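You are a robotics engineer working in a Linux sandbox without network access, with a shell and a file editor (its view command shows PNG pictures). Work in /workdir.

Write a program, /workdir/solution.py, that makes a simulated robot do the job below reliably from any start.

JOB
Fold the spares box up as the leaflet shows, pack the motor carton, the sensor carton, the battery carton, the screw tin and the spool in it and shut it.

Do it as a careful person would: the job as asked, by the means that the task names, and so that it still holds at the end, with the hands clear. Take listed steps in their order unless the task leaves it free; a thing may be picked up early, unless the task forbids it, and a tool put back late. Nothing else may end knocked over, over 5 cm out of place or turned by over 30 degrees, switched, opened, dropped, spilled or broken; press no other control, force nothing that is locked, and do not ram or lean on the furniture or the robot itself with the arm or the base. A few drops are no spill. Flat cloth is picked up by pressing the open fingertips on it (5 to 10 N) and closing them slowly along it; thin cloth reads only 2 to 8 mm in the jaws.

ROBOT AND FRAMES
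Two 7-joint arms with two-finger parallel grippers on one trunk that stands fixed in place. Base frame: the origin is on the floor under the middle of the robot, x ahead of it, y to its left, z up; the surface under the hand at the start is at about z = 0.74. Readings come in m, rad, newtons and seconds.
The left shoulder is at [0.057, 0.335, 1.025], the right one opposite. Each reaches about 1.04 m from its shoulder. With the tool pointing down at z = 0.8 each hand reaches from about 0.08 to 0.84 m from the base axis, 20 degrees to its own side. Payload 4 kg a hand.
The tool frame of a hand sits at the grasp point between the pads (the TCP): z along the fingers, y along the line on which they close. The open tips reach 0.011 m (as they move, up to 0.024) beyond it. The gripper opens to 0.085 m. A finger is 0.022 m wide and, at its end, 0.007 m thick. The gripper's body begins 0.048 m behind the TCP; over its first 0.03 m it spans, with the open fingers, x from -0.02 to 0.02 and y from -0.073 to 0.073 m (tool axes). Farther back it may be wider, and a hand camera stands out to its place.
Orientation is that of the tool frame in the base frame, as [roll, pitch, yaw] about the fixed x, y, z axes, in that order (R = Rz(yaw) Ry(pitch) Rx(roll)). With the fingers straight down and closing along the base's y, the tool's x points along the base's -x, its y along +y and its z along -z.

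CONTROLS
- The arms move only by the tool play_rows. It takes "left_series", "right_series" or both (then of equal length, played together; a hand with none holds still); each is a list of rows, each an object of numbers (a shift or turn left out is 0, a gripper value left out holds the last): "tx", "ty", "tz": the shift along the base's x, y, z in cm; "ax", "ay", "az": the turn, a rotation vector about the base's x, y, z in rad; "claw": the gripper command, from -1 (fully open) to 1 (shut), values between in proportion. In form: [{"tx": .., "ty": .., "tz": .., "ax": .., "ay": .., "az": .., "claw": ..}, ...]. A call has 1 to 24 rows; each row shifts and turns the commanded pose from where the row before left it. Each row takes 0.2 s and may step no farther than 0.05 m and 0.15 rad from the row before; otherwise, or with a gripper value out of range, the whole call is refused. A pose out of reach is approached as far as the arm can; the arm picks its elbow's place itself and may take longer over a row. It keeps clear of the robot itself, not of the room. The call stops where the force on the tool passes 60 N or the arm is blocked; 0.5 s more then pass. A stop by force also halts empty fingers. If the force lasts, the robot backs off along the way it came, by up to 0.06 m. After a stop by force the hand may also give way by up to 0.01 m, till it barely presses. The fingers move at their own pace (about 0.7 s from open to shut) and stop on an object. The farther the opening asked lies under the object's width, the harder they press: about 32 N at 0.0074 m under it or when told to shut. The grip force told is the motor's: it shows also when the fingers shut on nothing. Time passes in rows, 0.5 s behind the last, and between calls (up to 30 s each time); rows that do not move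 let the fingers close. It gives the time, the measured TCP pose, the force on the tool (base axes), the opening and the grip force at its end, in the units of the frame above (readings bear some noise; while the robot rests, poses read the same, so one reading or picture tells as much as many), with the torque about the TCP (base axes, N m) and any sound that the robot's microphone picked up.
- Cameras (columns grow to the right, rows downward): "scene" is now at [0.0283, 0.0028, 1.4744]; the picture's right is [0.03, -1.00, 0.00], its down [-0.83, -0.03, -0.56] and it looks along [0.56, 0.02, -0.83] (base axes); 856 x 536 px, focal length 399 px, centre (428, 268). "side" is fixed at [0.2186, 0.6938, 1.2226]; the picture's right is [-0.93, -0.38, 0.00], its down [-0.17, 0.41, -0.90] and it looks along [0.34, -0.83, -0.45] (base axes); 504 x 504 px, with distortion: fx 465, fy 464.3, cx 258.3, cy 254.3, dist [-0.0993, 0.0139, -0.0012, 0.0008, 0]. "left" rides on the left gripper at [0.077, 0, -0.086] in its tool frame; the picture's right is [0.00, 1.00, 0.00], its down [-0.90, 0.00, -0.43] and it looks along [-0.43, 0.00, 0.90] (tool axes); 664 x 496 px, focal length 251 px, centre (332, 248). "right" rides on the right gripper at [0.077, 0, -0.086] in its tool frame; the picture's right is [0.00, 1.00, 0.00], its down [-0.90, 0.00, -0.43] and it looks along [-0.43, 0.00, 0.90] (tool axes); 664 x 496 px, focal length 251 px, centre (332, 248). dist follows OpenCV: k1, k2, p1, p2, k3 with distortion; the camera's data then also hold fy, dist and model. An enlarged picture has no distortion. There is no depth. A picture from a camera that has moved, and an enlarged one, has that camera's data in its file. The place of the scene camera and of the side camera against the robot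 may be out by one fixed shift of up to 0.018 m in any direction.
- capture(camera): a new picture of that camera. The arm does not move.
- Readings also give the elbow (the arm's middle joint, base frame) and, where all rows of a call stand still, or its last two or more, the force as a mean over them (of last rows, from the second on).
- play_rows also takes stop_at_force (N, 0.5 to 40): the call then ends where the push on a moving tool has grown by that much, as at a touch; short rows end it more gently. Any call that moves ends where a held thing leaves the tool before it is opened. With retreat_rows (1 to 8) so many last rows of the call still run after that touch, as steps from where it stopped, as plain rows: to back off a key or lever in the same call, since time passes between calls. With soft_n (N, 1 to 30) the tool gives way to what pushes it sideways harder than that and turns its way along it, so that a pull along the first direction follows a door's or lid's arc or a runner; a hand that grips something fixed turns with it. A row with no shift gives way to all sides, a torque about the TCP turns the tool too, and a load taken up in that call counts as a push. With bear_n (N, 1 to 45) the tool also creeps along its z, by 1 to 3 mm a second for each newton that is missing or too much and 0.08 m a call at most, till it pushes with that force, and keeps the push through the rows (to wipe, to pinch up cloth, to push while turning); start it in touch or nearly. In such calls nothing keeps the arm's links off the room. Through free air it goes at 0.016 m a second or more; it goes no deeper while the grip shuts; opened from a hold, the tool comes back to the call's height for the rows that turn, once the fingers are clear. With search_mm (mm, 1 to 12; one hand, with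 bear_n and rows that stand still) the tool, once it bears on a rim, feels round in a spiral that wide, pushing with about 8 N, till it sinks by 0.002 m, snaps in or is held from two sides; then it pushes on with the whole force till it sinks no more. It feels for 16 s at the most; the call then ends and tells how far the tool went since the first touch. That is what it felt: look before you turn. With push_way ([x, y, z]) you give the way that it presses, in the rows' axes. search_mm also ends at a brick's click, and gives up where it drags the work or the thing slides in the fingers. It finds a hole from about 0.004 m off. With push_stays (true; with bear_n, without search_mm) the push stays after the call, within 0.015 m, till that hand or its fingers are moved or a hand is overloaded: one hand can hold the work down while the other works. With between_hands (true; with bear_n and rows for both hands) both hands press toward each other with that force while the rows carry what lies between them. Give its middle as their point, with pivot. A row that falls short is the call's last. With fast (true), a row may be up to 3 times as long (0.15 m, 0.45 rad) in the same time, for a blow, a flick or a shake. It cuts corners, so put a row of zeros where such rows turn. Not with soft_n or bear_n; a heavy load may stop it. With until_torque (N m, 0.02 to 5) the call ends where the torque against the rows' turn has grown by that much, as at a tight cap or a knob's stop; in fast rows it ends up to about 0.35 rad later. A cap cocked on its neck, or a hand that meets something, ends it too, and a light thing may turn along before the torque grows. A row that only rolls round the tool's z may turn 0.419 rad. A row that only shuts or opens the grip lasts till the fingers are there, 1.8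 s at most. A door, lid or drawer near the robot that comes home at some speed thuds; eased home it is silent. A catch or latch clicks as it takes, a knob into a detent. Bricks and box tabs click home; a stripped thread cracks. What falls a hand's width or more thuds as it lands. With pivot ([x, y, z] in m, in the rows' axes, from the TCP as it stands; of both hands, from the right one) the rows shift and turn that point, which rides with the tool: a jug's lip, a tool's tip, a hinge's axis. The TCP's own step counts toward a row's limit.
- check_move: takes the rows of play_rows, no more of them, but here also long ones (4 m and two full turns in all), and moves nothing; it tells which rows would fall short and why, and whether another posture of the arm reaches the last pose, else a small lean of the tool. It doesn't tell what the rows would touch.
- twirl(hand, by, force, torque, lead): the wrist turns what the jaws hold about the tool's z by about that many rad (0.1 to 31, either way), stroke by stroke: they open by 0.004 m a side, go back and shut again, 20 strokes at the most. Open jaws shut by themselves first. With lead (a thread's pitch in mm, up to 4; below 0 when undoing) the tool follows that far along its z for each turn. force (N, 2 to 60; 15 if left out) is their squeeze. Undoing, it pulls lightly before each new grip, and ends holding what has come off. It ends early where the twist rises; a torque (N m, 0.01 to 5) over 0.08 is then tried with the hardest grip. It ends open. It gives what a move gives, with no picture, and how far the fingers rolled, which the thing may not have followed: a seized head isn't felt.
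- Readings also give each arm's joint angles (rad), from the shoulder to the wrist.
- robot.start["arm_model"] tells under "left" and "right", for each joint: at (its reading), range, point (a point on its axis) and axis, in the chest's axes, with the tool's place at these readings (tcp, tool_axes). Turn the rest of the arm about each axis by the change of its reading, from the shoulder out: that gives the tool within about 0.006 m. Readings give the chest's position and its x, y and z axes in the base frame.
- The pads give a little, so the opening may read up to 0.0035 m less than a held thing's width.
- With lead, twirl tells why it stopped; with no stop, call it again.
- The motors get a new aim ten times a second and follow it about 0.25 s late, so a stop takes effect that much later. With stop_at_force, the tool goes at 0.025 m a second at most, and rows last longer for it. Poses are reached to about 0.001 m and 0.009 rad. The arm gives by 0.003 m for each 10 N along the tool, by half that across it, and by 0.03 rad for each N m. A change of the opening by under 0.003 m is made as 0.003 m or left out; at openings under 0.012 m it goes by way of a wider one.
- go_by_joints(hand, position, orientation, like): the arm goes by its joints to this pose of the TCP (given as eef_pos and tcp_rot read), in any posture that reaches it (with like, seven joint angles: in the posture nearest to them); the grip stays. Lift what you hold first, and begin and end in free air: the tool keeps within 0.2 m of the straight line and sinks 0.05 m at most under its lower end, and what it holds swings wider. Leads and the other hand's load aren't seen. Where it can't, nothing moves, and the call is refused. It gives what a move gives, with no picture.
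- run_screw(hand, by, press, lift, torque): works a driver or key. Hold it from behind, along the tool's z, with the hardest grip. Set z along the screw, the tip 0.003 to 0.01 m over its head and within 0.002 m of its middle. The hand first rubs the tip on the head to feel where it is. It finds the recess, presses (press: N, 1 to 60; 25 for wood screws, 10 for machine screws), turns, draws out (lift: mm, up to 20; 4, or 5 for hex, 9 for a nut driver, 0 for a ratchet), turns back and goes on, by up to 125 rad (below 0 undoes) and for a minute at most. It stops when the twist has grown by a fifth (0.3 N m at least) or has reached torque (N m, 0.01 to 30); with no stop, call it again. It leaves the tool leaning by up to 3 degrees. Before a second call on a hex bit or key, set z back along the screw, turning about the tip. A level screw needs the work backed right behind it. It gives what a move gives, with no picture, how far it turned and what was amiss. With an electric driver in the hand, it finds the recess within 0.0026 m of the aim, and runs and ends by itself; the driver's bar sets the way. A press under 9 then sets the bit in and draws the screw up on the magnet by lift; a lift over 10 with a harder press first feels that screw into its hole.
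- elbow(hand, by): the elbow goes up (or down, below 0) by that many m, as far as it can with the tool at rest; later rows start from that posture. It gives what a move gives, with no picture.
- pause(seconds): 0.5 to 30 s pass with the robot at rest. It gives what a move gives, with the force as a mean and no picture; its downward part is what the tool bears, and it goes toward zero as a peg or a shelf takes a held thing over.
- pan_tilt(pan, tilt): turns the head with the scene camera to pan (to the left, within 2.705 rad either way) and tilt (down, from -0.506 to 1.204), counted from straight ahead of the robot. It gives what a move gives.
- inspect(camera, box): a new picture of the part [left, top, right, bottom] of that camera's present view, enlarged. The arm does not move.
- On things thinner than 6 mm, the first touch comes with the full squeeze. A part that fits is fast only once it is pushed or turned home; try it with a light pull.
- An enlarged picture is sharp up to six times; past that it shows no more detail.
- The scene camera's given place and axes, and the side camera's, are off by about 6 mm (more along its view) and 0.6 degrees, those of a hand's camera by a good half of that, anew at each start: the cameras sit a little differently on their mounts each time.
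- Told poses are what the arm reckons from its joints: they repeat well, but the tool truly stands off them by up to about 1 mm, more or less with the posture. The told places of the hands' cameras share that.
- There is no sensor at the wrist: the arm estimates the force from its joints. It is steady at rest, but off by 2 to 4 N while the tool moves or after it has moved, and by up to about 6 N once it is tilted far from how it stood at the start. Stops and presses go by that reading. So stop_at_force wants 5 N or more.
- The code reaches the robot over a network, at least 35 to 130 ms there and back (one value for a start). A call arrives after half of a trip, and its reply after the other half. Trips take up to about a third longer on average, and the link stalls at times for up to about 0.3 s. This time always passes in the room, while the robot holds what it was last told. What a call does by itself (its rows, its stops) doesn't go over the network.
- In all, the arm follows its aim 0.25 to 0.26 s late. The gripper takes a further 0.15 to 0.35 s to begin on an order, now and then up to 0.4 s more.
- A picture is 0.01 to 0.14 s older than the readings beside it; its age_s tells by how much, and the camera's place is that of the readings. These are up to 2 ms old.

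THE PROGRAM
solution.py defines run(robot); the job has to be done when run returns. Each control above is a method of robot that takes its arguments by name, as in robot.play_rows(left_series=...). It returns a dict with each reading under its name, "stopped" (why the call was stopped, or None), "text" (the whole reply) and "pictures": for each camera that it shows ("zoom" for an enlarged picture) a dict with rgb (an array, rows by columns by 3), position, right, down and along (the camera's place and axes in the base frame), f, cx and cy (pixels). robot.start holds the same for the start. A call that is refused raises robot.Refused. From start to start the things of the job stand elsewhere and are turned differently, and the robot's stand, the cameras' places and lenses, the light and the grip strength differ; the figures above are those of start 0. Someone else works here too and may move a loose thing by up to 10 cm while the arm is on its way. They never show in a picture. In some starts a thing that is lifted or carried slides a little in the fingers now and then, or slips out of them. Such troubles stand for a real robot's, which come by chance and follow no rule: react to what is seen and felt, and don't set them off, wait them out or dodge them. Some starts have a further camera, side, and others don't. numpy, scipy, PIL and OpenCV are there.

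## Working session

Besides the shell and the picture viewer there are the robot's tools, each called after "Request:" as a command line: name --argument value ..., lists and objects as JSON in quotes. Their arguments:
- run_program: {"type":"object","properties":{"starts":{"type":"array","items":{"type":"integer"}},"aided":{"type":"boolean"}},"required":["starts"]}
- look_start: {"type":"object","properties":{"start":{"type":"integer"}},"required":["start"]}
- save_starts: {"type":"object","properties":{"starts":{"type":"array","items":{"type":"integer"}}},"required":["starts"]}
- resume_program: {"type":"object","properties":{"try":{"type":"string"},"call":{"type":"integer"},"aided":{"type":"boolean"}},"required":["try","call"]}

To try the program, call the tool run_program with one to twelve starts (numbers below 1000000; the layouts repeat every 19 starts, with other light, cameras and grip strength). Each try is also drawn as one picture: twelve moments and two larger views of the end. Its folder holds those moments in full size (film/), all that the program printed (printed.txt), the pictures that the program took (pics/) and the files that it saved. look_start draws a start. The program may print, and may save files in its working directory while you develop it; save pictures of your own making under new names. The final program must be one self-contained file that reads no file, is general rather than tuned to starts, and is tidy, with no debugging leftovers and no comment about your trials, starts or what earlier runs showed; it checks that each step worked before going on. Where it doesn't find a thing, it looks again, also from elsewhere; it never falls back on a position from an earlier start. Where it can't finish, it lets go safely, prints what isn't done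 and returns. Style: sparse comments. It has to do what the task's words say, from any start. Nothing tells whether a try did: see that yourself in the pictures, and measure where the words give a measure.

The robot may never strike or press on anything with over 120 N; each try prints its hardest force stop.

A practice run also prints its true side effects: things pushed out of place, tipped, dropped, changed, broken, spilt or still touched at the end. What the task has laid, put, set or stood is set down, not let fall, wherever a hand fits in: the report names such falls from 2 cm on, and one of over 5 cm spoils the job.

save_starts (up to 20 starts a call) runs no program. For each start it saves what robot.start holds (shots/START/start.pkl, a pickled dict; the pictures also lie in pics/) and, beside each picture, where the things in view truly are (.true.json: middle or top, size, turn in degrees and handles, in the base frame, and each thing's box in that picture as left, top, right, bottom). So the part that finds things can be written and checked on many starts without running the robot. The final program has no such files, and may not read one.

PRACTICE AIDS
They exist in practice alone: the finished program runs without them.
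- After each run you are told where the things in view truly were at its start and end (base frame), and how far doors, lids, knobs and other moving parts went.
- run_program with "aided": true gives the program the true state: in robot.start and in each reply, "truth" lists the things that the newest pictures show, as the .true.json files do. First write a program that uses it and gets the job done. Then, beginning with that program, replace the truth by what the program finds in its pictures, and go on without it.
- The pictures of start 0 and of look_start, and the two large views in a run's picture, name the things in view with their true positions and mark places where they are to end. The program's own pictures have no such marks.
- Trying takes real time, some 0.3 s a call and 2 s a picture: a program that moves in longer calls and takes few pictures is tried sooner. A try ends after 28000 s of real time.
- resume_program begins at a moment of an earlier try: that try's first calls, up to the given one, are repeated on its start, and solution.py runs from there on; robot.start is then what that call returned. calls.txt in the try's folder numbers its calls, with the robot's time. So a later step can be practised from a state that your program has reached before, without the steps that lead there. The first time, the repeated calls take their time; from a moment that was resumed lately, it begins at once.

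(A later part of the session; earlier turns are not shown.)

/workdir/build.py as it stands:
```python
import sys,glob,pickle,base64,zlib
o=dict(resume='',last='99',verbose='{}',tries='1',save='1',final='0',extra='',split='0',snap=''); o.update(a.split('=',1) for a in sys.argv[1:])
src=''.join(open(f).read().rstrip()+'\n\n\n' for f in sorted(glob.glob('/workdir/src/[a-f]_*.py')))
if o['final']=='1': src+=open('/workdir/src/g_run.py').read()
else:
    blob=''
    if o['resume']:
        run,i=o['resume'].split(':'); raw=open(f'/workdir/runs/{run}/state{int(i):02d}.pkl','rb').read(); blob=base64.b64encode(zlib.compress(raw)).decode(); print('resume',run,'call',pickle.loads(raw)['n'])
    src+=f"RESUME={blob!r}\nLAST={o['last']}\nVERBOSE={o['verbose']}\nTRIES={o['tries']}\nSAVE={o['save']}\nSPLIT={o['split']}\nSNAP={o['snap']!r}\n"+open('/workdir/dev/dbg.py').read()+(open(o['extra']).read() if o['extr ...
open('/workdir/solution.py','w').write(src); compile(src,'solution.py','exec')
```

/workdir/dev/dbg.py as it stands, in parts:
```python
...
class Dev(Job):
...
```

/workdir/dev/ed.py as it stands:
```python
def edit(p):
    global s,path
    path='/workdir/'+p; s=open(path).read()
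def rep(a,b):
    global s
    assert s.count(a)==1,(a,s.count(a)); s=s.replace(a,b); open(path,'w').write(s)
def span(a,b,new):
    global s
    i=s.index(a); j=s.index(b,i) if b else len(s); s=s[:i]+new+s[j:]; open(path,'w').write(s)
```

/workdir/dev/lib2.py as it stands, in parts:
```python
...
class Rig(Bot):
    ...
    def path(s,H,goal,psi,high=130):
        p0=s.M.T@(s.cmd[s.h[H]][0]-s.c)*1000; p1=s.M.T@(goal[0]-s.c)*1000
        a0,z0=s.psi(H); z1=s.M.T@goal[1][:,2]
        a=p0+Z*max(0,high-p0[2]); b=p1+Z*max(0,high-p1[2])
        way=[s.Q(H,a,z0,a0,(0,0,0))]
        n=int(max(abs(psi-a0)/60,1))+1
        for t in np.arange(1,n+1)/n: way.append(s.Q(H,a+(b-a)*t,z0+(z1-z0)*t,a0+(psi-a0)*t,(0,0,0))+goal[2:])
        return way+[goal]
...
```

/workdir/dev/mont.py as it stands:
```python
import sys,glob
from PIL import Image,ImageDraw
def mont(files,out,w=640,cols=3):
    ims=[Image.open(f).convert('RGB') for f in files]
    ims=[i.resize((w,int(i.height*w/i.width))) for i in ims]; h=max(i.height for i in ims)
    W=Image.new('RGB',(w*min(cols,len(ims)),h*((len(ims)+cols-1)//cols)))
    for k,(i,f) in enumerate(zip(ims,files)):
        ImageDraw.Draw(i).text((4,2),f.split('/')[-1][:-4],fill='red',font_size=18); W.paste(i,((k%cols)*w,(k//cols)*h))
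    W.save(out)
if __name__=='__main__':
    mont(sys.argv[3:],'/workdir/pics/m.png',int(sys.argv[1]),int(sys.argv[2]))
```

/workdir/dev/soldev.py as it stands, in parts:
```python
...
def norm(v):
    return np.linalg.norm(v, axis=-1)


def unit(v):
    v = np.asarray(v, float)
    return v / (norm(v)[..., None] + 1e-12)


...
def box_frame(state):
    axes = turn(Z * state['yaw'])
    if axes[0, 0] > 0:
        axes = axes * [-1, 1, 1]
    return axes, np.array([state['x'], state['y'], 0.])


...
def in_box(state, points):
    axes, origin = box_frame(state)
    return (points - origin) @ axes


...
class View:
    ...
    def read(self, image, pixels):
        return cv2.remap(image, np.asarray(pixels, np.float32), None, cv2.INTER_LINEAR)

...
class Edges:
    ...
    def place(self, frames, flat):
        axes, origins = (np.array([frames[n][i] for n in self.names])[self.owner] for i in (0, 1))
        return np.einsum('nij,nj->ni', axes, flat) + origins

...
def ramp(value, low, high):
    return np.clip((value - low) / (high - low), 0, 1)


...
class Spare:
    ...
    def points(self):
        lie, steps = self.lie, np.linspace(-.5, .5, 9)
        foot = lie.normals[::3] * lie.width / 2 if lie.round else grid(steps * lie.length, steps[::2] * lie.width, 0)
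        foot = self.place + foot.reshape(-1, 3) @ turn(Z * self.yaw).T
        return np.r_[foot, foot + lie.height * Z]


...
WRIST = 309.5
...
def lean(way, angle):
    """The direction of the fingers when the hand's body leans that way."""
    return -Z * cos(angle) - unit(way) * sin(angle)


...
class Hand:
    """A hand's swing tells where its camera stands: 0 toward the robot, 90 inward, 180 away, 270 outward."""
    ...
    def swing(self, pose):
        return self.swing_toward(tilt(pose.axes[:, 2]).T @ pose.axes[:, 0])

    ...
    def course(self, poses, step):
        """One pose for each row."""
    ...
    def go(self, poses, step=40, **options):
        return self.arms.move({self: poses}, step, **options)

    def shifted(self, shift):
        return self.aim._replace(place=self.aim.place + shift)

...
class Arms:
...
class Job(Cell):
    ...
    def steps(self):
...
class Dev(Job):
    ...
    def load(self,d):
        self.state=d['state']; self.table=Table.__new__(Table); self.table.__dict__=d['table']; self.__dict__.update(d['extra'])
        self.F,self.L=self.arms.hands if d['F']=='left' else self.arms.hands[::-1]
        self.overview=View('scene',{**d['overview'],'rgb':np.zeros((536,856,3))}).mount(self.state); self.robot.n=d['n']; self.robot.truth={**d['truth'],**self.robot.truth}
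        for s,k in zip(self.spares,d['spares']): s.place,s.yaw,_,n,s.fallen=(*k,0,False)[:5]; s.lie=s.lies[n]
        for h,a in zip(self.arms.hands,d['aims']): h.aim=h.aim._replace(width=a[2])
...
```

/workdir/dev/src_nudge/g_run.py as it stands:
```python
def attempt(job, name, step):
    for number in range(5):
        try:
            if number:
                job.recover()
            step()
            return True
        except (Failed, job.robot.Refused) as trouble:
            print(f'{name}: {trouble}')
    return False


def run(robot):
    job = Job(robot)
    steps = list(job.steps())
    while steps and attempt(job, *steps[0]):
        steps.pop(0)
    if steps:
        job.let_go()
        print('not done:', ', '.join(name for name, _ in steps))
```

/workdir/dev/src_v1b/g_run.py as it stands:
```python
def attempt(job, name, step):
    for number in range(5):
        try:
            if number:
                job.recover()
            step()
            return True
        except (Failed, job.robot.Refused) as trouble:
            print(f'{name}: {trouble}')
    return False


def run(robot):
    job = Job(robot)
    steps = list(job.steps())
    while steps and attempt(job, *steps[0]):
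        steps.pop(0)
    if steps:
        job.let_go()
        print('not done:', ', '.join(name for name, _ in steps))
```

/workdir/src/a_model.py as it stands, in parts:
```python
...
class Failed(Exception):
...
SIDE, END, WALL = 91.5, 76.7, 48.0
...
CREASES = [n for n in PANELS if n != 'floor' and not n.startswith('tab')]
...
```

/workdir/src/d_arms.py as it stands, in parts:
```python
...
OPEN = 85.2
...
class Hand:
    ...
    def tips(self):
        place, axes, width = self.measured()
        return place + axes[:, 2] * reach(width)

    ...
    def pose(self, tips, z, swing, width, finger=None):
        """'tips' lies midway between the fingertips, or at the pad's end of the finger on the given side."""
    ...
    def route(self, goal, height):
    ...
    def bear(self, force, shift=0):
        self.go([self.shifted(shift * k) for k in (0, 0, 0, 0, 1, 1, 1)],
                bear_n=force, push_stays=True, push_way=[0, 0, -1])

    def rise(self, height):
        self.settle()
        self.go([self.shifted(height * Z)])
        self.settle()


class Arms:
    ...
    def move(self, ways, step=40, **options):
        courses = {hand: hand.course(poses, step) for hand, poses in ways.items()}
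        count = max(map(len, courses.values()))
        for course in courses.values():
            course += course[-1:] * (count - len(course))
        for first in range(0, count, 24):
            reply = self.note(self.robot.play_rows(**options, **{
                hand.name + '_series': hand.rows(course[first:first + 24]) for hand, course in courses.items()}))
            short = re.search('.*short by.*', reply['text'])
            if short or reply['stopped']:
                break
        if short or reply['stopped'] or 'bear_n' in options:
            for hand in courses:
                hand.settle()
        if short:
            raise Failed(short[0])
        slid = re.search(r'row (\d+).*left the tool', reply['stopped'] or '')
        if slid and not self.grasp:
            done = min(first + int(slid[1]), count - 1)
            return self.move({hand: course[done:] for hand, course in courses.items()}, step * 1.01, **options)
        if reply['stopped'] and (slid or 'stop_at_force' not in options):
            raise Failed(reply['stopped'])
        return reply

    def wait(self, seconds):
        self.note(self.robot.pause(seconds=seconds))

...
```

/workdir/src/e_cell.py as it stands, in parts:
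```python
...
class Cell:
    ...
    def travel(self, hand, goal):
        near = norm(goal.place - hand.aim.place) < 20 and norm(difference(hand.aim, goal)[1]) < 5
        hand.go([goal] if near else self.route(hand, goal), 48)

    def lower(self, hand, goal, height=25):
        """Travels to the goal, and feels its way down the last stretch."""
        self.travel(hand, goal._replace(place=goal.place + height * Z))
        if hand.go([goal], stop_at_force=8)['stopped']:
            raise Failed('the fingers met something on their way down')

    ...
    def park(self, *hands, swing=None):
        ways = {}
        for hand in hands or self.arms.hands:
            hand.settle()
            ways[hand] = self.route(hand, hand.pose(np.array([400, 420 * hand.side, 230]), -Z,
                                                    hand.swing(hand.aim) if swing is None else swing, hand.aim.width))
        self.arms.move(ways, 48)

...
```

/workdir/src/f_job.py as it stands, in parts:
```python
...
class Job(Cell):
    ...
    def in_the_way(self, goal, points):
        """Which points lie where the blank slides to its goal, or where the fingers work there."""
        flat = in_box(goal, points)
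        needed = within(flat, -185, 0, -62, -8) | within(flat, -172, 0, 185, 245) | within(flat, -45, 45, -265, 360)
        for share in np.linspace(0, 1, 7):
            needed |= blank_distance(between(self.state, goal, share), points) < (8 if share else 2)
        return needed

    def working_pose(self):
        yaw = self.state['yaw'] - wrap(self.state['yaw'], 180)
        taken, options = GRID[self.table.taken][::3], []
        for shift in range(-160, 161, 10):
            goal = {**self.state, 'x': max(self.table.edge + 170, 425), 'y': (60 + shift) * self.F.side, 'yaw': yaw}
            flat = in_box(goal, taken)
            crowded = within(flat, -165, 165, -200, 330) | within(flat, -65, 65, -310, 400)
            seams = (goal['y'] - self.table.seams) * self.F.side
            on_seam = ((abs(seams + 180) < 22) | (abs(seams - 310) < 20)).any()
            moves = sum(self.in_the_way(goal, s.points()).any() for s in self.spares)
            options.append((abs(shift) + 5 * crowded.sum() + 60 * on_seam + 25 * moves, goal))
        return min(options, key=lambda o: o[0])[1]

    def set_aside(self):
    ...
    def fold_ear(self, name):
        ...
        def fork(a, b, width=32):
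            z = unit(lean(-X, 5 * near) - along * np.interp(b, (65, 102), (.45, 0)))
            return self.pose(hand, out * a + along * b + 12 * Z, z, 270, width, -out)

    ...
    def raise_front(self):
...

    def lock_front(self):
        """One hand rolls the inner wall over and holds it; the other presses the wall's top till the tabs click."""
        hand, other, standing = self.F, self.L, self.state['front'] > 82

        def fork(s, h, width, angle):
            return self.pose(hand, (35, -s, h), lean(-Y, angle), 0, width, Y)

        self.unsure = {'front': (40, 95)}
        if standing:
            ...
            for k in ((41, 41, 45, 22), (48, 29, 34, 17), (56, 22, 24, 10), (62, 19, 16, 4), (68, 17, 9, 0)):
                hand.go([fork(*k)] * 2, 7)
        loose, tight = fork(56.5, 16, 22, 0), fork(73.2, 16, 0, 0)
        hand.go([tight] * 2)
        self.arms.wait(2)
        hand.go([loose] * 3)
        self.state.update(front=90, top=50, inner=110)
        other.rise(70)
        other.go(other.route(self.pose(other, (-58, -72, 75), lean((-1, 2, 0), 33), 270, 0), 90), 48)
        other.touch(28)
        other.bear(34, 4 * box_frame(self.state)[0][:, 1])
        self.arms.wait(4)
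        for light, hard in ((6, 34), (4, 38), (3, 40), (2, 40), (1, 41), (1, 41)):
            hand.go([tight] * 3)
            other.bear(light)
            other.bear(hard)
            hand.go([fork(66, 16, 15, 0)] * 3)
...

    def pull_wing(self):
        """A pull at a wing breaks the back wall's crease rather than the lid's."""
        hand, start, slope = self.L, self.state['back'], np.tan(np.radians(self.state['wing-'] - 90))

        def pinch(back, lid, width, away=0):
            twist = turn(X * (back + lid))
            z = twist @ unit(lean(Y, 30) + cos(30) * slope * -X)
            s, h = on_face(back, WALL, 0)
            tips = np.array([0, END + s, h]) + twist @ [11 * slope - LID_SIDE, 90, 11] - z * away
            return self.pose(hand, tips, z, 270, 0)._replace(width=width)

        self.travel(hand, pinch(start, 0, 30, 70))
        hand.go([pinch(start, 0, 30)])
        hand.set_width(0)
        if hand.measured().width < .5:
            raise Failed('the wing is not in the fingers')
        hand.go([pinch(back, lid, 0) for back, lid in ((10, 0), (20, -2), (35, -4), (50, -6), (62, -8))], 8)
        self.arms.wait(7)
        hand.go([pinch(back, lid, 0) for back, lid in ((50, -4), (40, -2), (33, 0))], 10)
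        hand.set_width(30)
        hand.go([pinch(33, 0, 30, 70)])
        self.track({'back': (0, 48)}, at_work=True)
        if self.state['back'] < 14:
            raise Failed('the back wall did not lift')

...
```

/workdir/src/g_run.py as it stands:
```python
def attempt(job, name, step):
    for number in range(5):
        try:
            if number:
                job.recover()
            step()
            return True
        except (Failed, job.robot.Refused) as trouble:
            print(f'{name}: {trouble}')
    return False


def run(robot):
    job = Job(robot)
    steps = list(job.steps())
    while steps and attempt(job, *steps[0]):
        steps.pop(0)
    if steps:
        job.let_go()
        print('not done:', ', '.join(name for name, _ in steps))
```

View /workdir/pics/m.png

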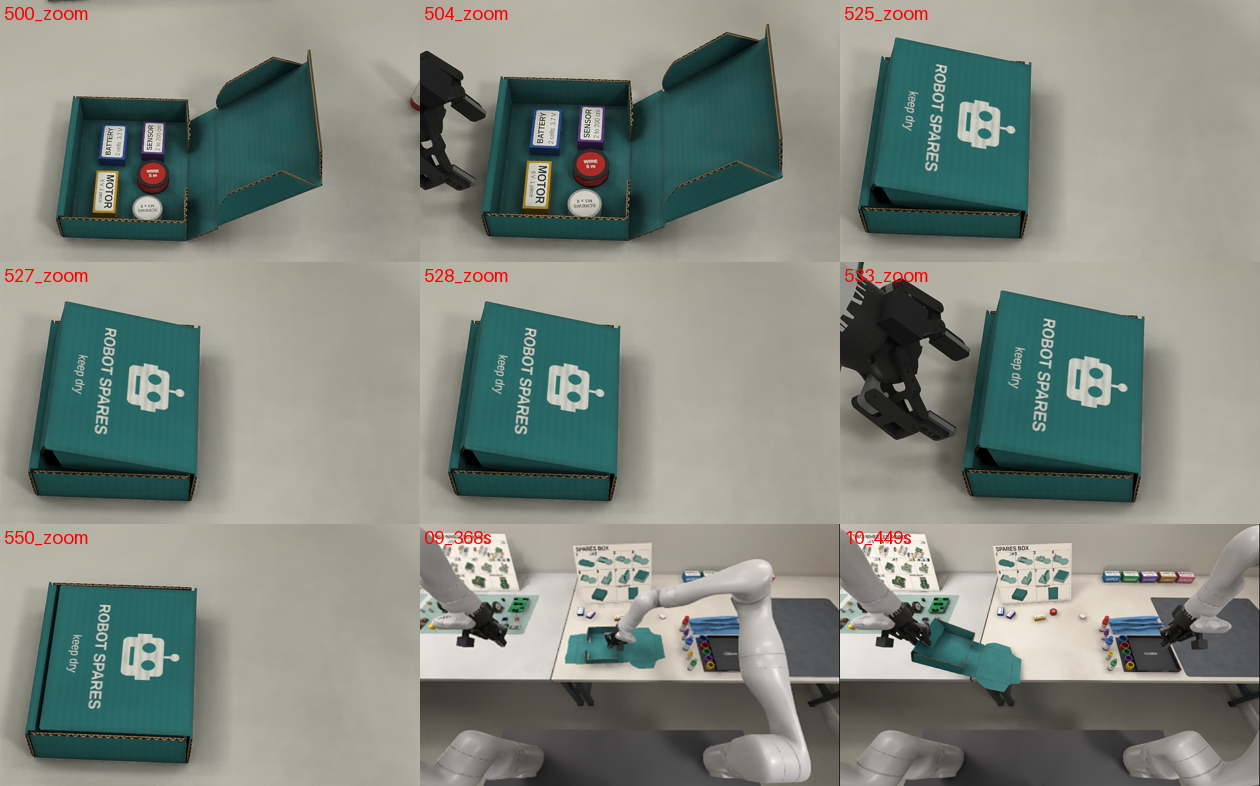

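```bash
cd /workdir; python3 build.py; cp solution.py dev/soldev.py; cat > dev/x_reach.py <<'E'
import sys,glob,pickle
sys.path.insert(0,'/workdir/dev')
import soldev as S
from soldev import *
class R:
    start=pickle.load(open(sorted(glob.glob('/workdir/shots/*/start.pkl'))[0],'rb')); Refused=KeyError; truth={}; n=0
LOG=[]
def move(self,ways,step=40,**o):
    for h,p in ways.items():
        c=h.course(p,step)
        for q in c: LOG.append((h,norm(q.place-WRIST*q.axes[:,2]-h.shoulder),h.swing(q)))
        h.aim=c[-1]
    self.clicks=2
    return dict(stopped=None)
Arms.move=move; Arms.wait=lambda s,t:None
def touch(self,depth,force=6): self.go([self.shifted(-(depth-2)*Z)]); return self.aim.place[2]
Hand.touch=touch
AFTER={'side':87,'front ear':85,'back ear':85,'flap':58,'wing':97}
class J2(Dev):
    def make_room(s): pass
    def track(s,unsure=(),at_work=False):
        for n,l in dict(unsure).items():
            if at_work and n!='front' and l[1]<60: s.state[n]=22
            elif n==s.cur: s.state[n]={**AFTER,'front':50 if 'top' in unsure and at_work else 89,'back':43 if 'lid' not in unsure else 88}[n.rstrip('+-')]
d=pickle.load(open('/workdir/runs/057_start31/state01.pkl','rb'))
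CUR=[0,0,'side-','side+','front ear-','front ear+','back ear-','back ear+','front','front','flap','wing+','wing-','back']+['back']*7
_m=Hand.measured
def trial(x,y,mir=False):
    Hand.measured=_m; J=J2(R()); J.load({**d,'F':'right' if mir else 'left'}); Hand.measured=lambda s:s.aim._replace(width=max(s.aim.width,2))
    J.table.points=J.table.points[:1]; J.state={**J.state,'x':x,'y':y,'yaw':0 if mir else 180}
    for sp in J.spares: sp.place=np.array([900,0,0.])
    out=[]
    for i,(n,f) in enumerate(J.steps()):
        if i<2 or 13<i<20: continue
        LOG.clear(); J.cur=CUR[i]; J.unwind=lambda:0
        try: f()
        except Failed as e: pass
        for H,h in(('F',J.F),('L',J.L)):
            r=[k[1] for k in LOG if k[0] is h]
            if max(r)>HI or min(r)<LO: out.append('%d%s:%.0f'%(i,H,max(r) if max(r)>HI else min(r)))
    return out
HI,LO=690,285
if __name__=='__main__':
    for x in (425,490,535,550):
        for y in (-40,10,60,92,130,180): print(x,y,*trial(x,y))
E
python3 dev/x_reach.py
```

```text
425 -40 11L:265
425 10 11L:283
425 60
425 92
425 130 5F:281
425 180 3F:271 5F:268
490 -40
490 10
490 60
490 92
490 130
490 180 6L:709 9L:715 13L:712
535 -40 2F:702
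535 10
535 60 9L:692
535 92 6L:701 9L:706
535 130 6L:719 9L:725 13L:710
535 180 4L:717 6L:745 9L:752 13L:743
550 -40 2F:715 4F:693
550 10 2F:692
550 60 6L:701 9L:705
550 92 6L:714 9L:719 13L:698
550 130 4L:701 6L:732 9L:738 13L:722
550 180 4L:729 6L:758 9L:764 13L:754
```

```bash
cd /workdir; python3 - <<'E'
exec(open('dev/ed.py').read())
edit('src/f_job.py')
rep("z = unit(lean(-X, 5 * near) - along","z = unit(lean(-out, 5) - along")
rep("lean((-1, 2, 0), 33)","lean((-1 + ramp(self.state['x'], 480, 560), 2, 0), 33)")
edit('dev/x_reach.py')
rep("h.swing(q)))","h.swing(q),q))")
rep("            if max(r)>HI","            if DETAIL and max(r)>HI: k=max((k for k in LOG if k[0] is h),key=lambda k:k[1]); out.append(str(in_box(J.state,k[3].place).round())+str((k[3].axes[:,2]@box_frame(J.state)[0]).round(2).tolist()))\n            if max(r)>HI")
rep("HI,LO=690,285","HI,LO,DETAIL=690,280,0")
s+="    DETAIL=1; print(*trial(550,130),sep='\\n')\n"; open(path,'w').write(s)
E
python3 build.py; cp solution.py dev/soldev.py; python3 dev/x_reach.py; python3 - <<'E'
import pickle,numpy as np,glob
np.set_printoptions(suppress=True,precision=3)
for f in sorted(glob.glob('/workdir/shots/*/start.pkl'))[:6]:
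    d=pickle.load(open(f,'rb')); print(d['chest position'],np.array(d['chest axes'])[0],end=' | ')
m=d['arm_model']['right']; print(m.keys() if isinstance(m,dict) else type(m))
for j in m['joints']: print(np.array(j['point']),np.array(j['axis']),round(j['at'],3))
E
```

```text
425 -40 11L:265
425 10
425 60
425 92
425 130
425 180 3F:271 5F:268
490 -40
490 10
490 60
490 92
490 130
490 180 9L:706 13L:712
535 -40 2F:702
535 10
535 60
535 92
535 130 6L:695 13L:710
535 180 4L:717 6L:722 9L:699 13L:743
550 -40 2F:715
550 10 2F:692
550 60
550 92 13L:698
550 130 4L:701 6L:707 13L:722
550 180 4L:729 6L:734 9L:697 13L:754
[-79.  21. 133.][-0.0, -0.21, -0.98]
4L:701
[-127.  108.  134.][-0.09, -0.0, -1.0]
6L:707
[-83. 134. 145.][-0.11, 0.4, -0.91]
13L:722
[0.0, 0.0, 1.0249] [1. 0. 0.] | [-0.0001, -0.0, 1.0248] [1. 0. 0.] | [-0.0001, 0.0, 1.0248] [1. 0. 0.] | [-0.0001, 0.0001, 1.0247] [1. 0. 0.] | [0.0001, 0.0001, 1.0248] [1. 0. 0.] | [0.0, -0.0, 1.0246] [1. 0. 0.] | dict_keys(['at', 'range', 'point', 'axis', 'slides', 'tcp', 'tool_axes'])Traceback (most recent call last):
  File "<stdin>", line 6, in <module>
KeyError: 'joints'
```

```bash
cd /workdir; python3 - <<'E'
exec(open('dev/ed.py').read())
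edit('src/f_job.py')
span("    def lock_front(self):","    def pull_wing(self):",'''    def press_tabs(self, fork):
        """Hand F holds the inner wall against the front wall, and hand L presses their top till the tabs click."""
        F, L = self.F, self.L
        tight = fork(73.2, 16, 0, 0)
        F.go([tight] * 2)
        self.arms.wait(2)
        F.go([fork(56.5, 16, 22, 0)] * 3)
        L.rise(70)
        aside = np.interp(self.state['x'], (480, 540), (-1, -.35))
        L.go(L.route(self.pose(L, (-58, -72, 75), lean((aside, 2, 0), 33), 270, 0), 90), 48)
        L.touch(28)
        L.bear(34, 4 * box_frame(self.state)[0][:, 1])
        self.arms.wait(4)
        for light, hard in ((6, 34), (4, 38), (3, 40), (2, 40), (1, 41), (1, 41)):
            F.go([tight] * 3)
            L.bear(light)
            L.bear(hard)
            F.go([fork(66, 16, 15, 0)] * 3)
            self.arms.wait(3)
            if self.arms.clicks >= 2:
                break
        L.rise(50)

    def lock_front(self):
        """The fingers roll the inner wall over the front wall and down its inside."""
        hand, standing = self.F, self.state['front'] > 82

        def fork(s, h, width, angle):
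            return self.pose(hand, (35, -s, h), lean(-Y, angle), 0, width, Y)

        self.unsure = {'front': (40, 95)}
        if standing:
            self.lower(hand, fork(60, 16, 26, 0), 50)
        else:
            self.arms.clicks = 0
            self.travel(hand, fork(152, 68, 60, 25))
            hand.go([fork(*k) for k in ((115, 74, 60, 25), (90, 81, 60, 25), (66, 80, 60, 25), (48, 69, 60, 25),
                                        (40, 51, 58, 25))], 7)
            for k in ((41, 41, 45, 22), (48, 29, 34, 17), (56, 22, 24, 10), (62, 19, 16, 4), (68, 17, 9, 0)):
                hand.go([fork(*k)] * 2, 7)
        self.state.update(front=90, top=50, inner=110)
        try:
            self.press_tabs(fork)
        finally:
            # Opened wide, for an inner wall that is still loose clings to the finger.
            hand.go([fork(np.interp(w, (26, OPEN), (60, 18)), 16, w, 0) for w in (26, 26, 40, 55, 70, OPEN, OPEN)])
            hand.go([fork(18, 80, OPEN, 0)])
        self.state.update({n: 89.3 for n in CREASES if n.startswith(('side', 'front'))}, top=89, inner=90)
        self.park(swing=0)
        self.track(self.unsure)
        if self.state['front'] < 82 or self.arms.clicks < 2 and not standing:
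            raise Failed('the front wall did not lock')

''')
rep("""            moves = sum(self.in_the_way(goal, s.points()).any() for s in self.spares)
            options.append((abs(shift) + 5 * crowded.sum() + 60 * on_seam + 25 * moves, goal))
""","""            moves = sum(self.in_the_way(goal, s.points()).any() for s in self.spares)
            stretch = max(0, np.hypot(goal['x'] - 60, 335 + abs(35 + shift)) - 620)
            options.append((abs(shift) + 5 * crowded.sum() + 60 * on_seam + 25 * moves + 3 * stretch, goal))
""")
E
cat > dev/x_lockfail.py <<'E'
_touch=Hand.touch; ONCE=[1]
def touch(self,depth,force=6):
    if depth==28 and ONCE and self.tips()[2]>60: ONCE.pop(); raise Failed('test')
    return _touch(self,depth,force)
Hand.touch=touch
E
python3 build.py resume=057_start31:9 last=9 tries=3 extra=dev/x_lockfail.py; awk '$3=="pause"{if($2-p>7&&$2-p<8&&$2>600)print} {p=$2}' runs/063_start217/calls.txt; grep -n pause runs/063_start217/calls.txt | awk '$2>590&&$2<680' | cut -d: -f2 | tr '\n' ';'
```

```text
resume 057_start31 call 201
271 625.5 s pause;288 670.0 s pause;
```

Request:
resume_program --try "057_start31" --call 201 --aided true

```text
start 31: the program ran to its end; ended at 677 s after 120 calls; force stops 1, the hardest at 60 N; side effects: none; picture: runs/064_start31/film.png
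truly, at the start (base frame, m): spares box middle [0.431, -0.111, 0.741], turned -169.0 degrees; motor carton middle [0.636, 0.09, 0.75], turned 80.0 degrees; spares box inside top [0.431, -0.112, 0.743], turned -169.0 degrees; sensor carton middle [0.502, 0.135, 0.749], turned -91.0 degrees; battery carton middle [0.673, -0.168, 0.748], turned -94.0 degrees; screw tin middle [0.626, -0.261, 0.748], turned -158.0 degrees; spool middle [0.636, -0.082, 0.749], turned 170.0 degrees; spares box lid middle [0.467, -0.304, 0.741], turned to 0.0 degrees (shut 90.0, open 0.0); spares box back wall middle [0.449, -0.21, 0.741], turned to -0.0 degrees (shut 90.0, open 0.0); spares box left lid wing middle [0.571, -0.287, 0.741], turned to 0.0 degrees (shut 90.0, open 0.0); spares box right lid wing middle [0.364, -0.326, 0.741], turned to 0.0 degrees (shut 90.0, open 0.0); spares box lid flap middle [0.484, -0.393, 0.741], turned to 0.0 degrees (shut 90.0, open 0.0); contact cleaner bottle middle [0.525, -0.458, 0.79], turned -90.0 degrees; spares box left back ear middle [0.563, -0.188, 0.741], turned to 0.0 degrees (shut 90.0, open 0.0); glue remover bottle middle [0.465, -0.458, 0.777], turned -90.0 degrees; spares box left front ear middle [0.525, 0.011, 0.741], turned to -0.0 degrees (shut 90.0, open 0.0)
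truly, at the end (base frame, m): spares box middle [0.386, 0.035, 0.741], turned 150.0 degrees; motor carton middle [0.636, 0.09, 0.75], turned 80.0 degrees; spares box inside top [0.385, 0.034, 0.743], turned 150.0 degrees; sensor carton middle [0.575, 0.256, 0.749], turned -91.0 degrees; battery carton middle [0.673, -0.168, 0.748], turned -94.0 degrees; screw tin middle [0.626, -0.261, 0.748], turned -158.0 degrees; spool middle [0.636, -0.082, 0.749], turned 170.0 degrees; spares box left side middle [0.469, -0.013, 0.765], turned to 79.3 degrees (shut 90.0, open 0.0); spares box left front ear middle [0.482, 0.066, 0.77], turned to 86.2 degrees (shut 90.0, open 0.0); spares box right front ear middle [0.366, 0.132, 0.769], turned to 88.2 degrees (shut 90.0, open 0.0); spares box right side middle [0.304, 0.083, 0.765], turned to 82.2 degrees (shut 90.0, open 0.0); spares box left back ear middle [0.408, -0.065, 0.77], turned to 85.8 degrees (shut 90.0, open 0.0); spares box inner wall middle [0.444, 0.136, 0.78], turned to 71.5 degrees (shut 90.0, open 0.0); spares box front wall middle [0.436, 0.121, 0.748], turned to 14.9 degrees (shut 90.0, open 0.0); spares box wall top middle [0.449, 0.143, 0.756], turned to 31.2 degrees (shut 90.0, open 0.0); spares box right back ear middle [0.289, 0.005, 0.769], turned to 86.5 degrees (shut 90.0, open 0.0)
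truly, parts that move: spares box lid turns from 90 (shut) to 0 (open) degrees: 0 at the start, -0.1 to 0.2 on the way, 0.2 at the end; spares box back wall turns from 90 (shut) to 0 (open) degrees: -0 at the start, -0.3 to 0.1 on the way, -0.3 at the end; spares box left lid wing turns from 90 (shut) to 0 (open) degrees: 0 at the start, 0 to 0.1 on the way, 0.1 at the end; spares box right lid wing turns from 90 (shut) to 0 (open) degrees: 0 at the start, 0 to 0.1 on the way, 0.1 at the end; spares box lid flap turns from 90 (shut) to 0 (open) degrees: 0 at the start, 0 to 0.1 on the way, 0.1 at the end; spares box left back ear turns from 90 (shut) to 0 (open) degrees: 0 at the start, -10.7 to 146 on the way, 85.8 at the end; spares box left front ear turns from 90 (shut) to 0 (open) degrees: -0 at the start, -10.7 to 146.8 on the way, 86.2 at the end; spares box right front ear turns from 90 (shut) to 0 (open) degrees: -0 at the start, -21.4 to 148.7 on the way, 88.2 at the end
  !! 205 ['stopped in row 3 (left hand): the held thing left the tool; the commanded pose is now the measured one']
FAILED 217 lock the front wall : test
 T 274 438 65 180.8 e 61.3 59.9 27.8 a0.01 fr=95(~13)
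 T 278 376 6 152.9 e -0.7 1.1 -0.1 a0.61 fr=40(~13)
FAILED 278 lock the front wall : the front wall did not lock
 T 280 376 6 153.0 e -1.0 1.3 0.0 a0.61 fr=40(~13)
 T 284 376 6 153.1 e -1.2 1.3 0.1 a0.61 fr=40(~13)
  !! 319 ['stopped in row 1 (right hand): the force on the tool passed its limit at 60 N (the readings are from after the stop); the commanded pose is now the measured one']
FAILED 321 lock the front wall : stopped in row 1 (right hand): the force on the tool passed its limit at 60 N (the readings are from after the stop); the commanded pose is now the measured one
tight 221r7 233r7 272l7 273l7 275l7 279l7
9:201
END 9 call 321 x=386 y=35 ya=150 li=0 ba=-0 wi-=0 wi+=0 fl=0 be-=86 fe-=86 fe+=88 in=72 to=31 fr=15 si+=82 si-=79 be+=86
```

```bash
cd /workdir; ls runs/064_start31/pics/*.png | xargs -n1 basename | tr '\n' ' '; ls runs/064_start31/film; python3 dev/mont.py 420 3 $(ls runs/064_start31/pics/2*.png | head -6)
```

```text
241_zoom.png 263_zoom.png 319_zoom.png 322_scene.png 323_zoom.png 325_zoom.png 328_scene.png 329_zoom.png 00_0s.png
01_28s.png
02_70s.png
03_95s.png
04_124s.png
05_156s.png
06_229s.png
07_295s.png
08_364s.png
09_455s.png
10_596s.png
11_677s.png
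```

View /workdir/pics/m.png

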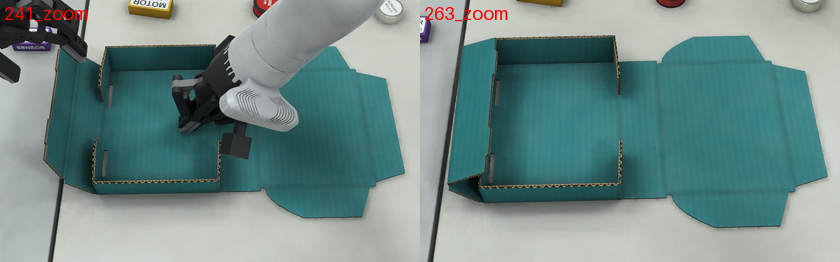

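```bash
cd /workdir; python3 - <<'E'
exec(open('dev/ed.py').read())
edit('src/f_job.py')
rep("""        self.unsure = {'front': (40, 95)}
        if standing:
""","""        if not standing and self.L.tips()[2] > WALL:
            self.raise_front()
        self.unsure = {'front': (0, 95)}
        if standing:
""")
rep("""        self.state.update(front=90, top=50, inner=110)
        try:
""","""            self.state.update(top=32, inner=70)
        try:
""")
rep("""        self.state.update({n: 89.3 for n in CREASES if n.startswith(('side', 'front'))}, top=89, inner=90)
        self.park(swing=0)
        self.track(self.unsure)
        if self.state['front'] < 82 or self.arms.clicks < 2 and not standing:
            raise Failed('the front wall did not lock')
""","""        if self.arms.clicks < 2 and not standing:
            raise Failed('the tabs did not click')
        self.state.update({n: 89.3 for n in CREASES if n.startswith(('side', 'front'))}, top=89, inner=90)
        self.park(swing=0)
        self.track(self.unsure)
        if self.state['front'] < 82:
            raise Failed('the front wall did not lock')
""")
E
python3 build.py resume=057_start31:9 last=9 tries=3 extra=dev/x_lockfail.py
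```

```text
resume 057_start31 call 201
```

Request:
resume_program --try "057_start31" --call 201 --aided true

```text
start 31: the program ran to its end; ended at 807 s after 172 calls; force stops 0; side effects: kit box inner is still touched; picture: runs/065_start31/film.png
truly, at the start (base frame, m): spares box middle [0.431, -0.111, 0.741], turned -169.0 degrees; motor carton middle [0.636, 0.09, 0.75], turned 80.0 degrees; spares box inside top [0.431, -0.112, 0.743], turned -169.0 degrees; sensor carton middle [0.502, 0.135, 0.749], turned -91.0 degrees; battery carton middle [0.673, -0.168, 0.748], turned -94.0 degrees; screw tin middle [0.626, -0.261, 0.748], turned -158.0 degrees; spool middle [0.636, -0.082, 0.749], turned 170.0 degrees; spares box lid middle [0.467, -0.304, 0.741], turned to 0.0 degrees (shut 90.0, open 0.0); spares box back wall middle [0.449, -0.21, 0.741], turned to -0.0 degrees (shut 90.0, open 0.0); spares box left lid wing middle [0.571, -0.287, 0.741], turned to 0.0 degrees (shut 90.0, open 0.0); spares box right lid wing middle [0.364, -0.326, 0.741], turned to 0.0 degrees (shut 90.0, open 0.0); spares box lid flap middle [0.484, -0.393, 0.741], turned to 0.0 degrees (shut 90.0, open 0.0); contact cleaner bottle middle [0.525, -0.458, 0.79], turned -90.0 degrees; spares box left back ear middle [0.563, -0.188, 0.741], turned to 0.0 degrees (shut 90.0, open 0.0); glue remover bottle middle [0.465, -0.458, 0.777], turned -90.0 degrees; spares box left front ear middle [0.525, 0.011, 0.741], turned to -0.0 degrees (shut 90.0, open 0.0)
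truly, at the end (base frame, m): spares box middle [0.427, 0.072, 0.742], turned -174.0 degrees; motor carton middle [0.667, 0.117, 0.75], turned 0.0 degrees; spares box inside top [0.427, 0.071, 0.743], turned -174.0 degrees; sensor carton middle [0.575, 0.256, 0.749], turned -91.0 degrees; battery carton middle [0.673, -0.168, 0.748], turned -94.0 degrees; screw tin middle [0.626, -0.261, 0.748], turned -158.0 degrees; spool middle [0.636, -0.082, 0.749], turned 170.0 degrees; spares box left front ear middle [0.483, 0.152, 0.767], turned to 89.0 degrees (shut 90.0, open 0.0); spares box wall top middle [0.419, 0.151, 0.792], turned to 42.9 degrees (shut 90.0, open 0.0); spares box inner wall middle [0.421, 0.13, 0.781], turned to 88.1 degrees (shut 90.0, open 0.0); spares box left side middle [0.519, 0.082, 0.766], turned to 87.0 degrees (shut 90.0, open 0.0); spares box right front ear middle [0.356, 0.139, 0.767], turned to 89.0 degrees (shut 90.0, open 0.0); spares box front wall middle [0.419, 0.151, 0.766], turned to 84.5 degrees (shut 90.0, open 0.0); spares box right side middle [0.335, 0.063, 0.766], turned to 87.0 degrees (shut 90.0, open 0.0); spares box left back ear middle [0.5, 0.004, 0.767], turned to 85.7 degrees (shut 90.0, open 0.0); spares box right back ear middle [0.369, -0.009, 0.767], turned to 86.6 degrees (shut 90.0, open 0.0)
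truly, parts that move: spares box lid turns from 90 (shut) to 0 (open) degrees: 0 at the start, 0 to 0 on the way, 0 at the end; spares box back wall turns from 90 (shut) to 0 (open) degrees: -0 at the start, -0 to 0.1 on the way, 0 at the end; spares box left lid wing turns from 90 (shut) to 0 (open) degrees: 0 at the start, 0 to 1 on the way, 1 at the end; spares box right lid wing turns from 90 (shut) to 0 (open) degrees: 0 at the start, 0 to 0.1 on the way, 0 at the end; spares box lid flap turns from 90 (shut) to 0 (open) degrees: 0 at the start, -0.2 to 0.1 on the way, 0.1 at the end; spares box left back ear turns from 90 (shut) to 0 (open) degrees: 0 at the start, 0 to 86.4 on the way, 85.7 at the end; spares box left front ear turns from 90 (shut) to 0 (open) degrees: -0 at the start, -0 to 93.5 on the way, 89 at the end; spares box right back ear turns from 90 (shut) to 0 (open) degrees: 87.2 at the start, 86.6 to 87.2 on the way, 86.6 at the end
FAILED 216 lock the front wall : test
FAILED 298 lock the front wall : the tabs did not click
 T 318 424 63 181.5 e -0.1 0.4 -0.5 a0.57 
  !! 345 ['stopped in row 3 (left hand): the held thing left the tool; the commanded pose is now the measured one']
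FAILED 373 lock the front wall : the tabs did not click
tight 220r7 240l7 301l7 302l7 302r7
9:201
END 9 call 373 x=427 y=72 ya=-174 li=0 ba=0 wi-=1 wi+=0 fl=0 be-=86 fe-=89 fe+=89 in=88 to=43 fr=84 si+=87 si-=87 be+=87
```

```bash
cd /workdir; sed -n '236,300p' runs/065_start31/calls.txt | tr '\n' ';' | sed 's/play_rows/p/g; s/ s / /g'; ls runs/065_start31/pics/*.png | xargs -n1 basename | tr '\n' ' '; python3 - <<'E'
from PIL import Image
import glob
f=sorted(glob.glob('/workdir/runs/065_start31/film/*'))
for i,k in enumerate(f[-2:]):
    im=Image.open(k); w,h=im.size; im.crop((w*.3,h*.35,w*.65,h*.7)).resize((600,376)).save(f'/workdir/pics/c{i}.png')
E
python3 dev/mont.py 420 3 $(ls runs/065_start31/pics/[2-4]*zoom.png | tail -7) pics/c0.png pics/c1.png
```

```text
236 496.1 p;237 497.3 p;238 498.4 pause;239 498.5 capture;240 502.0 p;241 505.5 p;242 507.6 p;243 509.6 p;244 509.7 inspect;245 512.8 p;246 518.2 p;247 524.7 pause;248 528.7 p;249 528.8 inspect;250 532.3 p;251 537.8 p;252 538.8 p;253 540.0 p;254 541.2 p;255 542.4 p;256 543.4 p;257 544.4 p;258 547.0 pause;259 548.2 p;260 549.1 p;261 554.5 p;262 557.5 p;263 559.4 p;264 561.4 p;265 566.0 pause;266 567.2 p;267 569.2 p;268 571.2 p;269 572.4 p;270 576.0 pause;271 577.1 p;272 579.1 p;273 581.1 p;274 582.3 p;275 585.9 pause;276 587.1 p;277 589.1 p;278 591.1 p;279 592.3 p;280 595.9 pause;281 597.0 p;282 599.0 p;283 601.0 p;284 602.6 p;285 606.2 pause;286 608.3 p;287 610.8 p;288 612.8 p;289 615.2 p;290 618.8 pause;291 620.4 p;292 622.4 p;293 624.4 p;294 626.8 p;295 630.4 pause;296 631.6 p;297 634.7 p;298 635.7 p;299 636.9 p;300 638.2 p;242_zoom.png 263_zoom.png 264_zoom.png 265_zoom.png 269_left.png 275_left.png 282_left.png 288_zoom.png 293_zoom.png 351_zoom.png 352_zoom.png 353_zoom.png 362_zoom.png 367_zoom.png 373_zoom.png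 
```

View /workdir/pics/m.png

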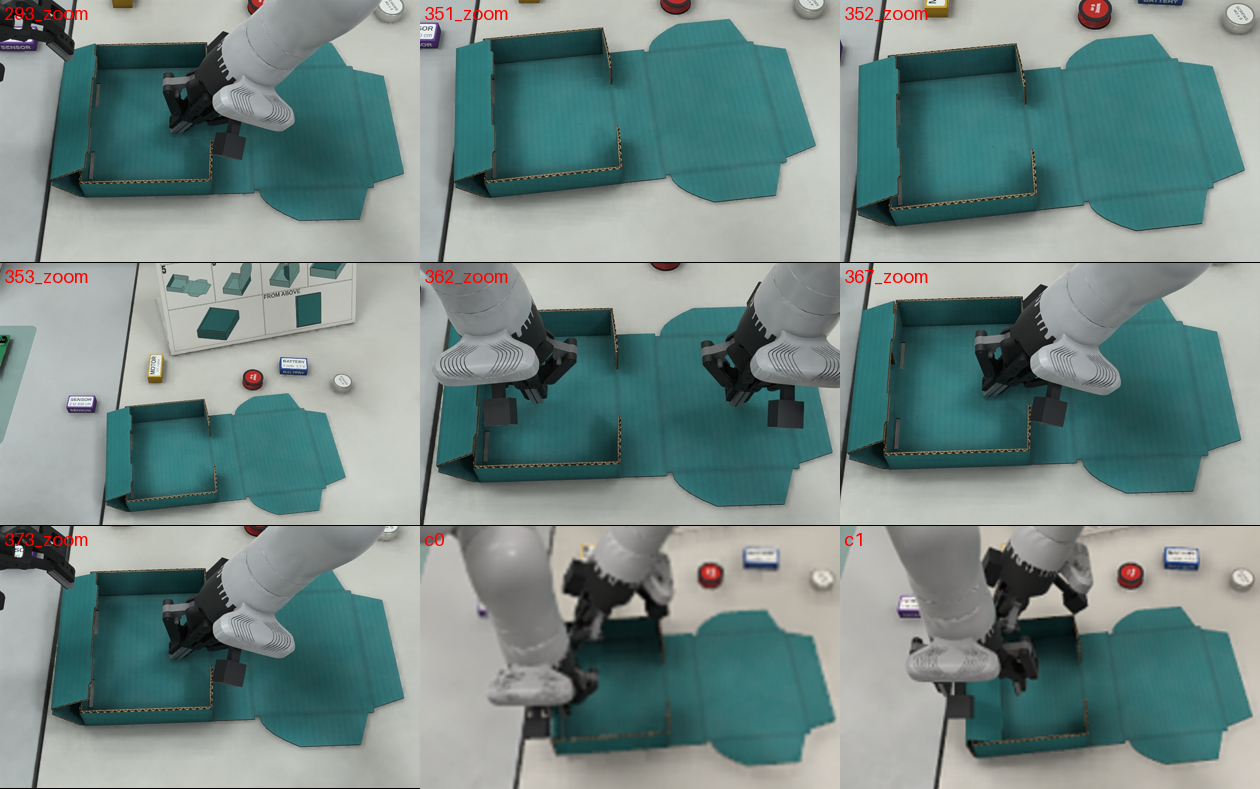

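```bash
cd /workdir; cat > dev/x_lockv.py <<'E'
_pt=Dev.press_tabs
def pt(self,fork):
    self.robot.verbose=['front','top','inner'] if not globals().get('ONCE') else False
    try: _pt(self,fork)
    finally: self.robot.verbose=False
Dev.press_tabs=pt
E
cat dev/x_lockfail.py dev/x_lockv.py > dev/x.py; python3 build.py resume=057_start31:9 last=9 tries=2 extra=dev/x.py
```

```text
resume 057_start31 call 201
```

Request:
resume_program --try "057_start31" --call 201 --aided true

```text
start 31: the program ran to its end; ended at 639 s after 98 calls; force stops 0; side effects: kit box inner is still touched; picture: runs/066_start31/film.png
truly, at the start (base frame, m): spares box middle [0.431, -0.111, 0.741], turned -169.0 degrees; motor carton middle [0.636, 0.09, 0.75], turned 80.0 degrees; spares box inside top [0.431, -0.112, 0.743], turned -169.0 degrees; sensor carton middle [0.502, 0.135, 0.749], turned -91.0 degrees; battery carton middle [0.673, -0.168, 0.748], turned -94.0 degrees; screw tin middle [0.626, -0.261, 0.748], turned -158.0 degrees; spool middle [0.636, -0.082, 0.749], turned 170.0 degrees; spares box lid middle [0.467, -0.304, 0.741], turned to 0.0 degrees (shut 90.0, open 0.0); spares box back wall middle [0.449, -0.21, 0.741], turned to -0.0 degrees (shut 90.0, open 0.0); spares box left lid wing middle [0.571, -0.287, 0.741], turned to 0.0 degrees (shut 90.0, open 0.0); spares box right lid wing middle [0.364, -0.326, 0.741], turned to 0.0 degrees (shut 90.0, open 0.0); spares box lid flap middle [0.484, -0.393, 0.741], turned to 0.0 degrees (shut 90.0, open 0.0); contact cleaner bottle middle [0.525, -0.458, 0.79], turned -90.0 degrees; spares box left back ear middle [0.563, -0.188, 0.741], turned to 0.0 degrees (shut 90.0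, open 0.0); glue remover bottle middle [0.465, -0.458, 0.777], turned -90.0 degrees; spares box left front ear middle [0.525, 0.011, 0.741], turned to -0.0 degrees (shut 90.0, open 0.0)
truly, at the end (base frame, m): spares box middle [0.436, 0.076, 0.742], turned -176.0 degrees; motor carton middle [0.668, 0.117, 0.75], turned 0.0 degrees; spares box inside top [0.436, 0.075, 0.743], turned -176.0 degrees; sensor carton middle [0.575, 0.256, 0.749], turned -91.0 degrees; battery carton middle [0.673, -0.168, 0.748], turned -94.0 degrees; screw tin middle [0.626, -0.261, 0.748], turned -158.0 degrees; spool middle [0.636, -0.082, 0.749], turned 170.0 degrees; spares box left front ear middle [0.495, 0.154, 0.767], turned to 89.0 degrees (shut 90.0, open 0.0); spares box wall top middle [0.431, 0.155, 0.792], turned to 43.1 degrees (shut 90.0, open 0.0); spares box left side middle [0.529, 0.083, 0.766], turned to 87.4 degrees (shut 90.0, open 0.0); spares box inner wall middle [0.432, 0.135, 0.78], turned to 89.5 degrees (shut 90.0, open 0.0); spares box right front ear middle [0.368, 0.146, 0.767], turned to 89.0 degrees (shut 90.0, open 0.0); spares box front wall middle [0.431, 0.155, 0.766], turned to 84.4 degrees (shut 90.0, open 0.0); spares box right side middle [0.344, 0.07, 0.766], turned to 87.4 degrees (shut 90.0, open 0.0); spares box left back ear middle [0.507, 0.006, 0.767], turned to 86.0 degrees (shut 90.0, open 0.0); spares box right back ear middle [0.376, -0.002, 0.767], turned to 86.7 degrees (shut 90.0, open 0.0)
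truly, parts that move: spares box lid turns from 90 (shut) to 0 (open) degrees: 0 at the start, 0 to 0 on the way, 0 at the end; spares box back wall turns from 90 (shut) to 0 (open) degrees: -0 at the start, -0 to 0.1 on the way, 0 at the end; spares box left lid wing turns from 90 (shut) to 0 (open) degrees: 0 at the start, 0 to 0.1 on the way, 0.1 at the end; spares box right lid wing turns from 90 (shut) to 0 (open) degrees: 0 at the start, 0 to 0.1 on the way, 0.1 at the end; spares box lid flap turns from 90 (shut) to 0 (open) degrees: 0 at the start, 0 to 0 on the way, 0 at the end; spares box left back ear turns from 90 (shut) to 0 (open) degrees: 0 at the start, 0 to 86.4 on the way, 86 at the end; spares box left front ear turns from 90 (shut) to 0 (open) degrees: -0 at the start, -0 to 92.6 on the way, 89 at the end; spares box right back ear turns from 90 (shut) to 0 (open) degrees: 87.2 at the start, 86.7 to 87.2 on the way, 86.7 at the end
09 box -1 -6
   . 276 F [ 34 -73  25] w48 [-2  2  0] L [-58 -68  48] w0 [ 8  9 36] fr=76 to=14 in=110 box -1 -6
   . 277 F [ 34 -73  25] w48 [-1  1  1] L [-57 -68  48] w0 [ 0 -2  3] fr=76 to=14 in=110 box -1 -7
   . 278 F [ 34 -73  25] w47 [-2  2  1] L [-57 -69  46] w0 [11 10 41] fr=77 to=12 in=112 box -1 -7
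   . 279 F [ 34 -72  25] w46 [-2  1  1] L [-58 -68  44] w0 [ 9  9 38] fr=80 to=10 in=117 box -1 -8
   . 280 F [ 33 -73  26] w43 [-3 -1  3] L [-59 -70  41] w0 [ 7  8 37] fr=84 to=9 in=123 box -4 -10
   . 281 F [ 32 -75  25] w42 [-3 -4  2] L [-59 -72  40] w0 [ 6  4 37] fr=85 to=10 in=125 box -4 -11
  !! 282 ['stopped in row 2 (left hand): the held thing left the tool; the commanded pose is now the measured one']
   . 282 F [ 35 -76  20] w15 [ 2 -2  4] L [-60 -66  24] w0 [0 3 3] fr=90 to=41 in=126 box -0 -6
   . 283 F [ 35 -77  20] w9 [ 1 -3 -1] L [-59 -67  42] w0 [-1  2  1] fr=91 to=57 in=122 box 1 -4
   . 284 F [ 35 -77  21] w9 [ 1 -4  1] L [-61 -67  21] w0 [ 9 12 33] fr=91 to=58 in=121 box -0 -4
   . 285 F [ 35 -76  22] w15 [ 1 -2  0] L [-66 -70  21] w0 [ 3 10 38] fr=90 to=60 in=120 box -1 -6
   . 286 F [ 35 -77  22] w16 [ 1 -3  1] L [-66 -71  21] w0 [ 3  9 39] fr=90 to=60 in=120 box -2 -7
   . 287 F [ 35 -79  21] w10 [ 0 -7  1] L [-67 -71  21] w0 [ 3  9 38] fr=90 to=60 in=120 box -2 -7
   . 288 F [ 37 -77  21] w10 [ 5 -4  1] L [-63 -68  23] w0 [-6  2  1] fr=90 to=60 in=120 box -0 -4
   . 289 F [ 36 -77  21] w10 [ 3 -6  4] L [-65 -68  21] w0 [ 6 13 41] fr=90 to=60 in=120 box -1 -5
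   . 290 F [ 35 -75  22] w15 [ 1 -2  1] L [-69 -69  21] w0 [-1  9 39] fr=90 to=60 in=119 box -2 -5
   . 291 F [ 35 -76  21] w15 [ 0 -3  1] L [-68 -70  21] w0 [-1  7 38] fr=90 to=60 in=119 box -2 -6
   . 292 F [ 35 -78  21] w10 [ 1 -5  3] L [-68 -70  21] w0 [-1  8 38] fr=90 to=60 in=119 box -2 -6
   . 293 F [ 38 -77  20] w10 [ 5 -3  1] L [-62 -68  22] w0 [-6  2  2] fr=90 to=60 in=119 box 2 -4
   . 294 F [ 37 -77  22] w10 [ 2 -5  3] L [-65 -68  20] w0 [ 6 13 41] fr=90 to=60 in=119 box 1 -5
   . 295 F [ 36 -76  23] w16 [ 1 -3  4] L [-66 -69  20] w0 [ 4 10 39] fr=90 to=60 in=119 box -0 -6
   . 296 F [ 36 -76  23] w16 [ 1 -4  4] L [-67 -70  20] w0 [ 3  8 39] fr=90 to=60 in=119 box -0 -7
   . 297 F [ 35 -76  20] w10 [ 0 -4 -2] L [-58 -67  40] w0 [-1  0 -1] fr=91 to=58 in=122 box 3 -4
FAILED 299 lock the front wall : the tabs did not click
tight 220r7 240l7
9:201
END 9 call 299 x=436 y=76 ya=-176 li=0 ba=0 wi-=0 wi+=0 fl=0 be-=86 fe-=89 fe+=89 in=90 to=43 fr=84 si+=87 si-=87 be+=87
```

```bash
cd /workdir; python3 build.py resume=057_start31:9 last=9 tries=1 extra=dev/x_lockv.py
```

```text
resume 057_start31 call 201
```

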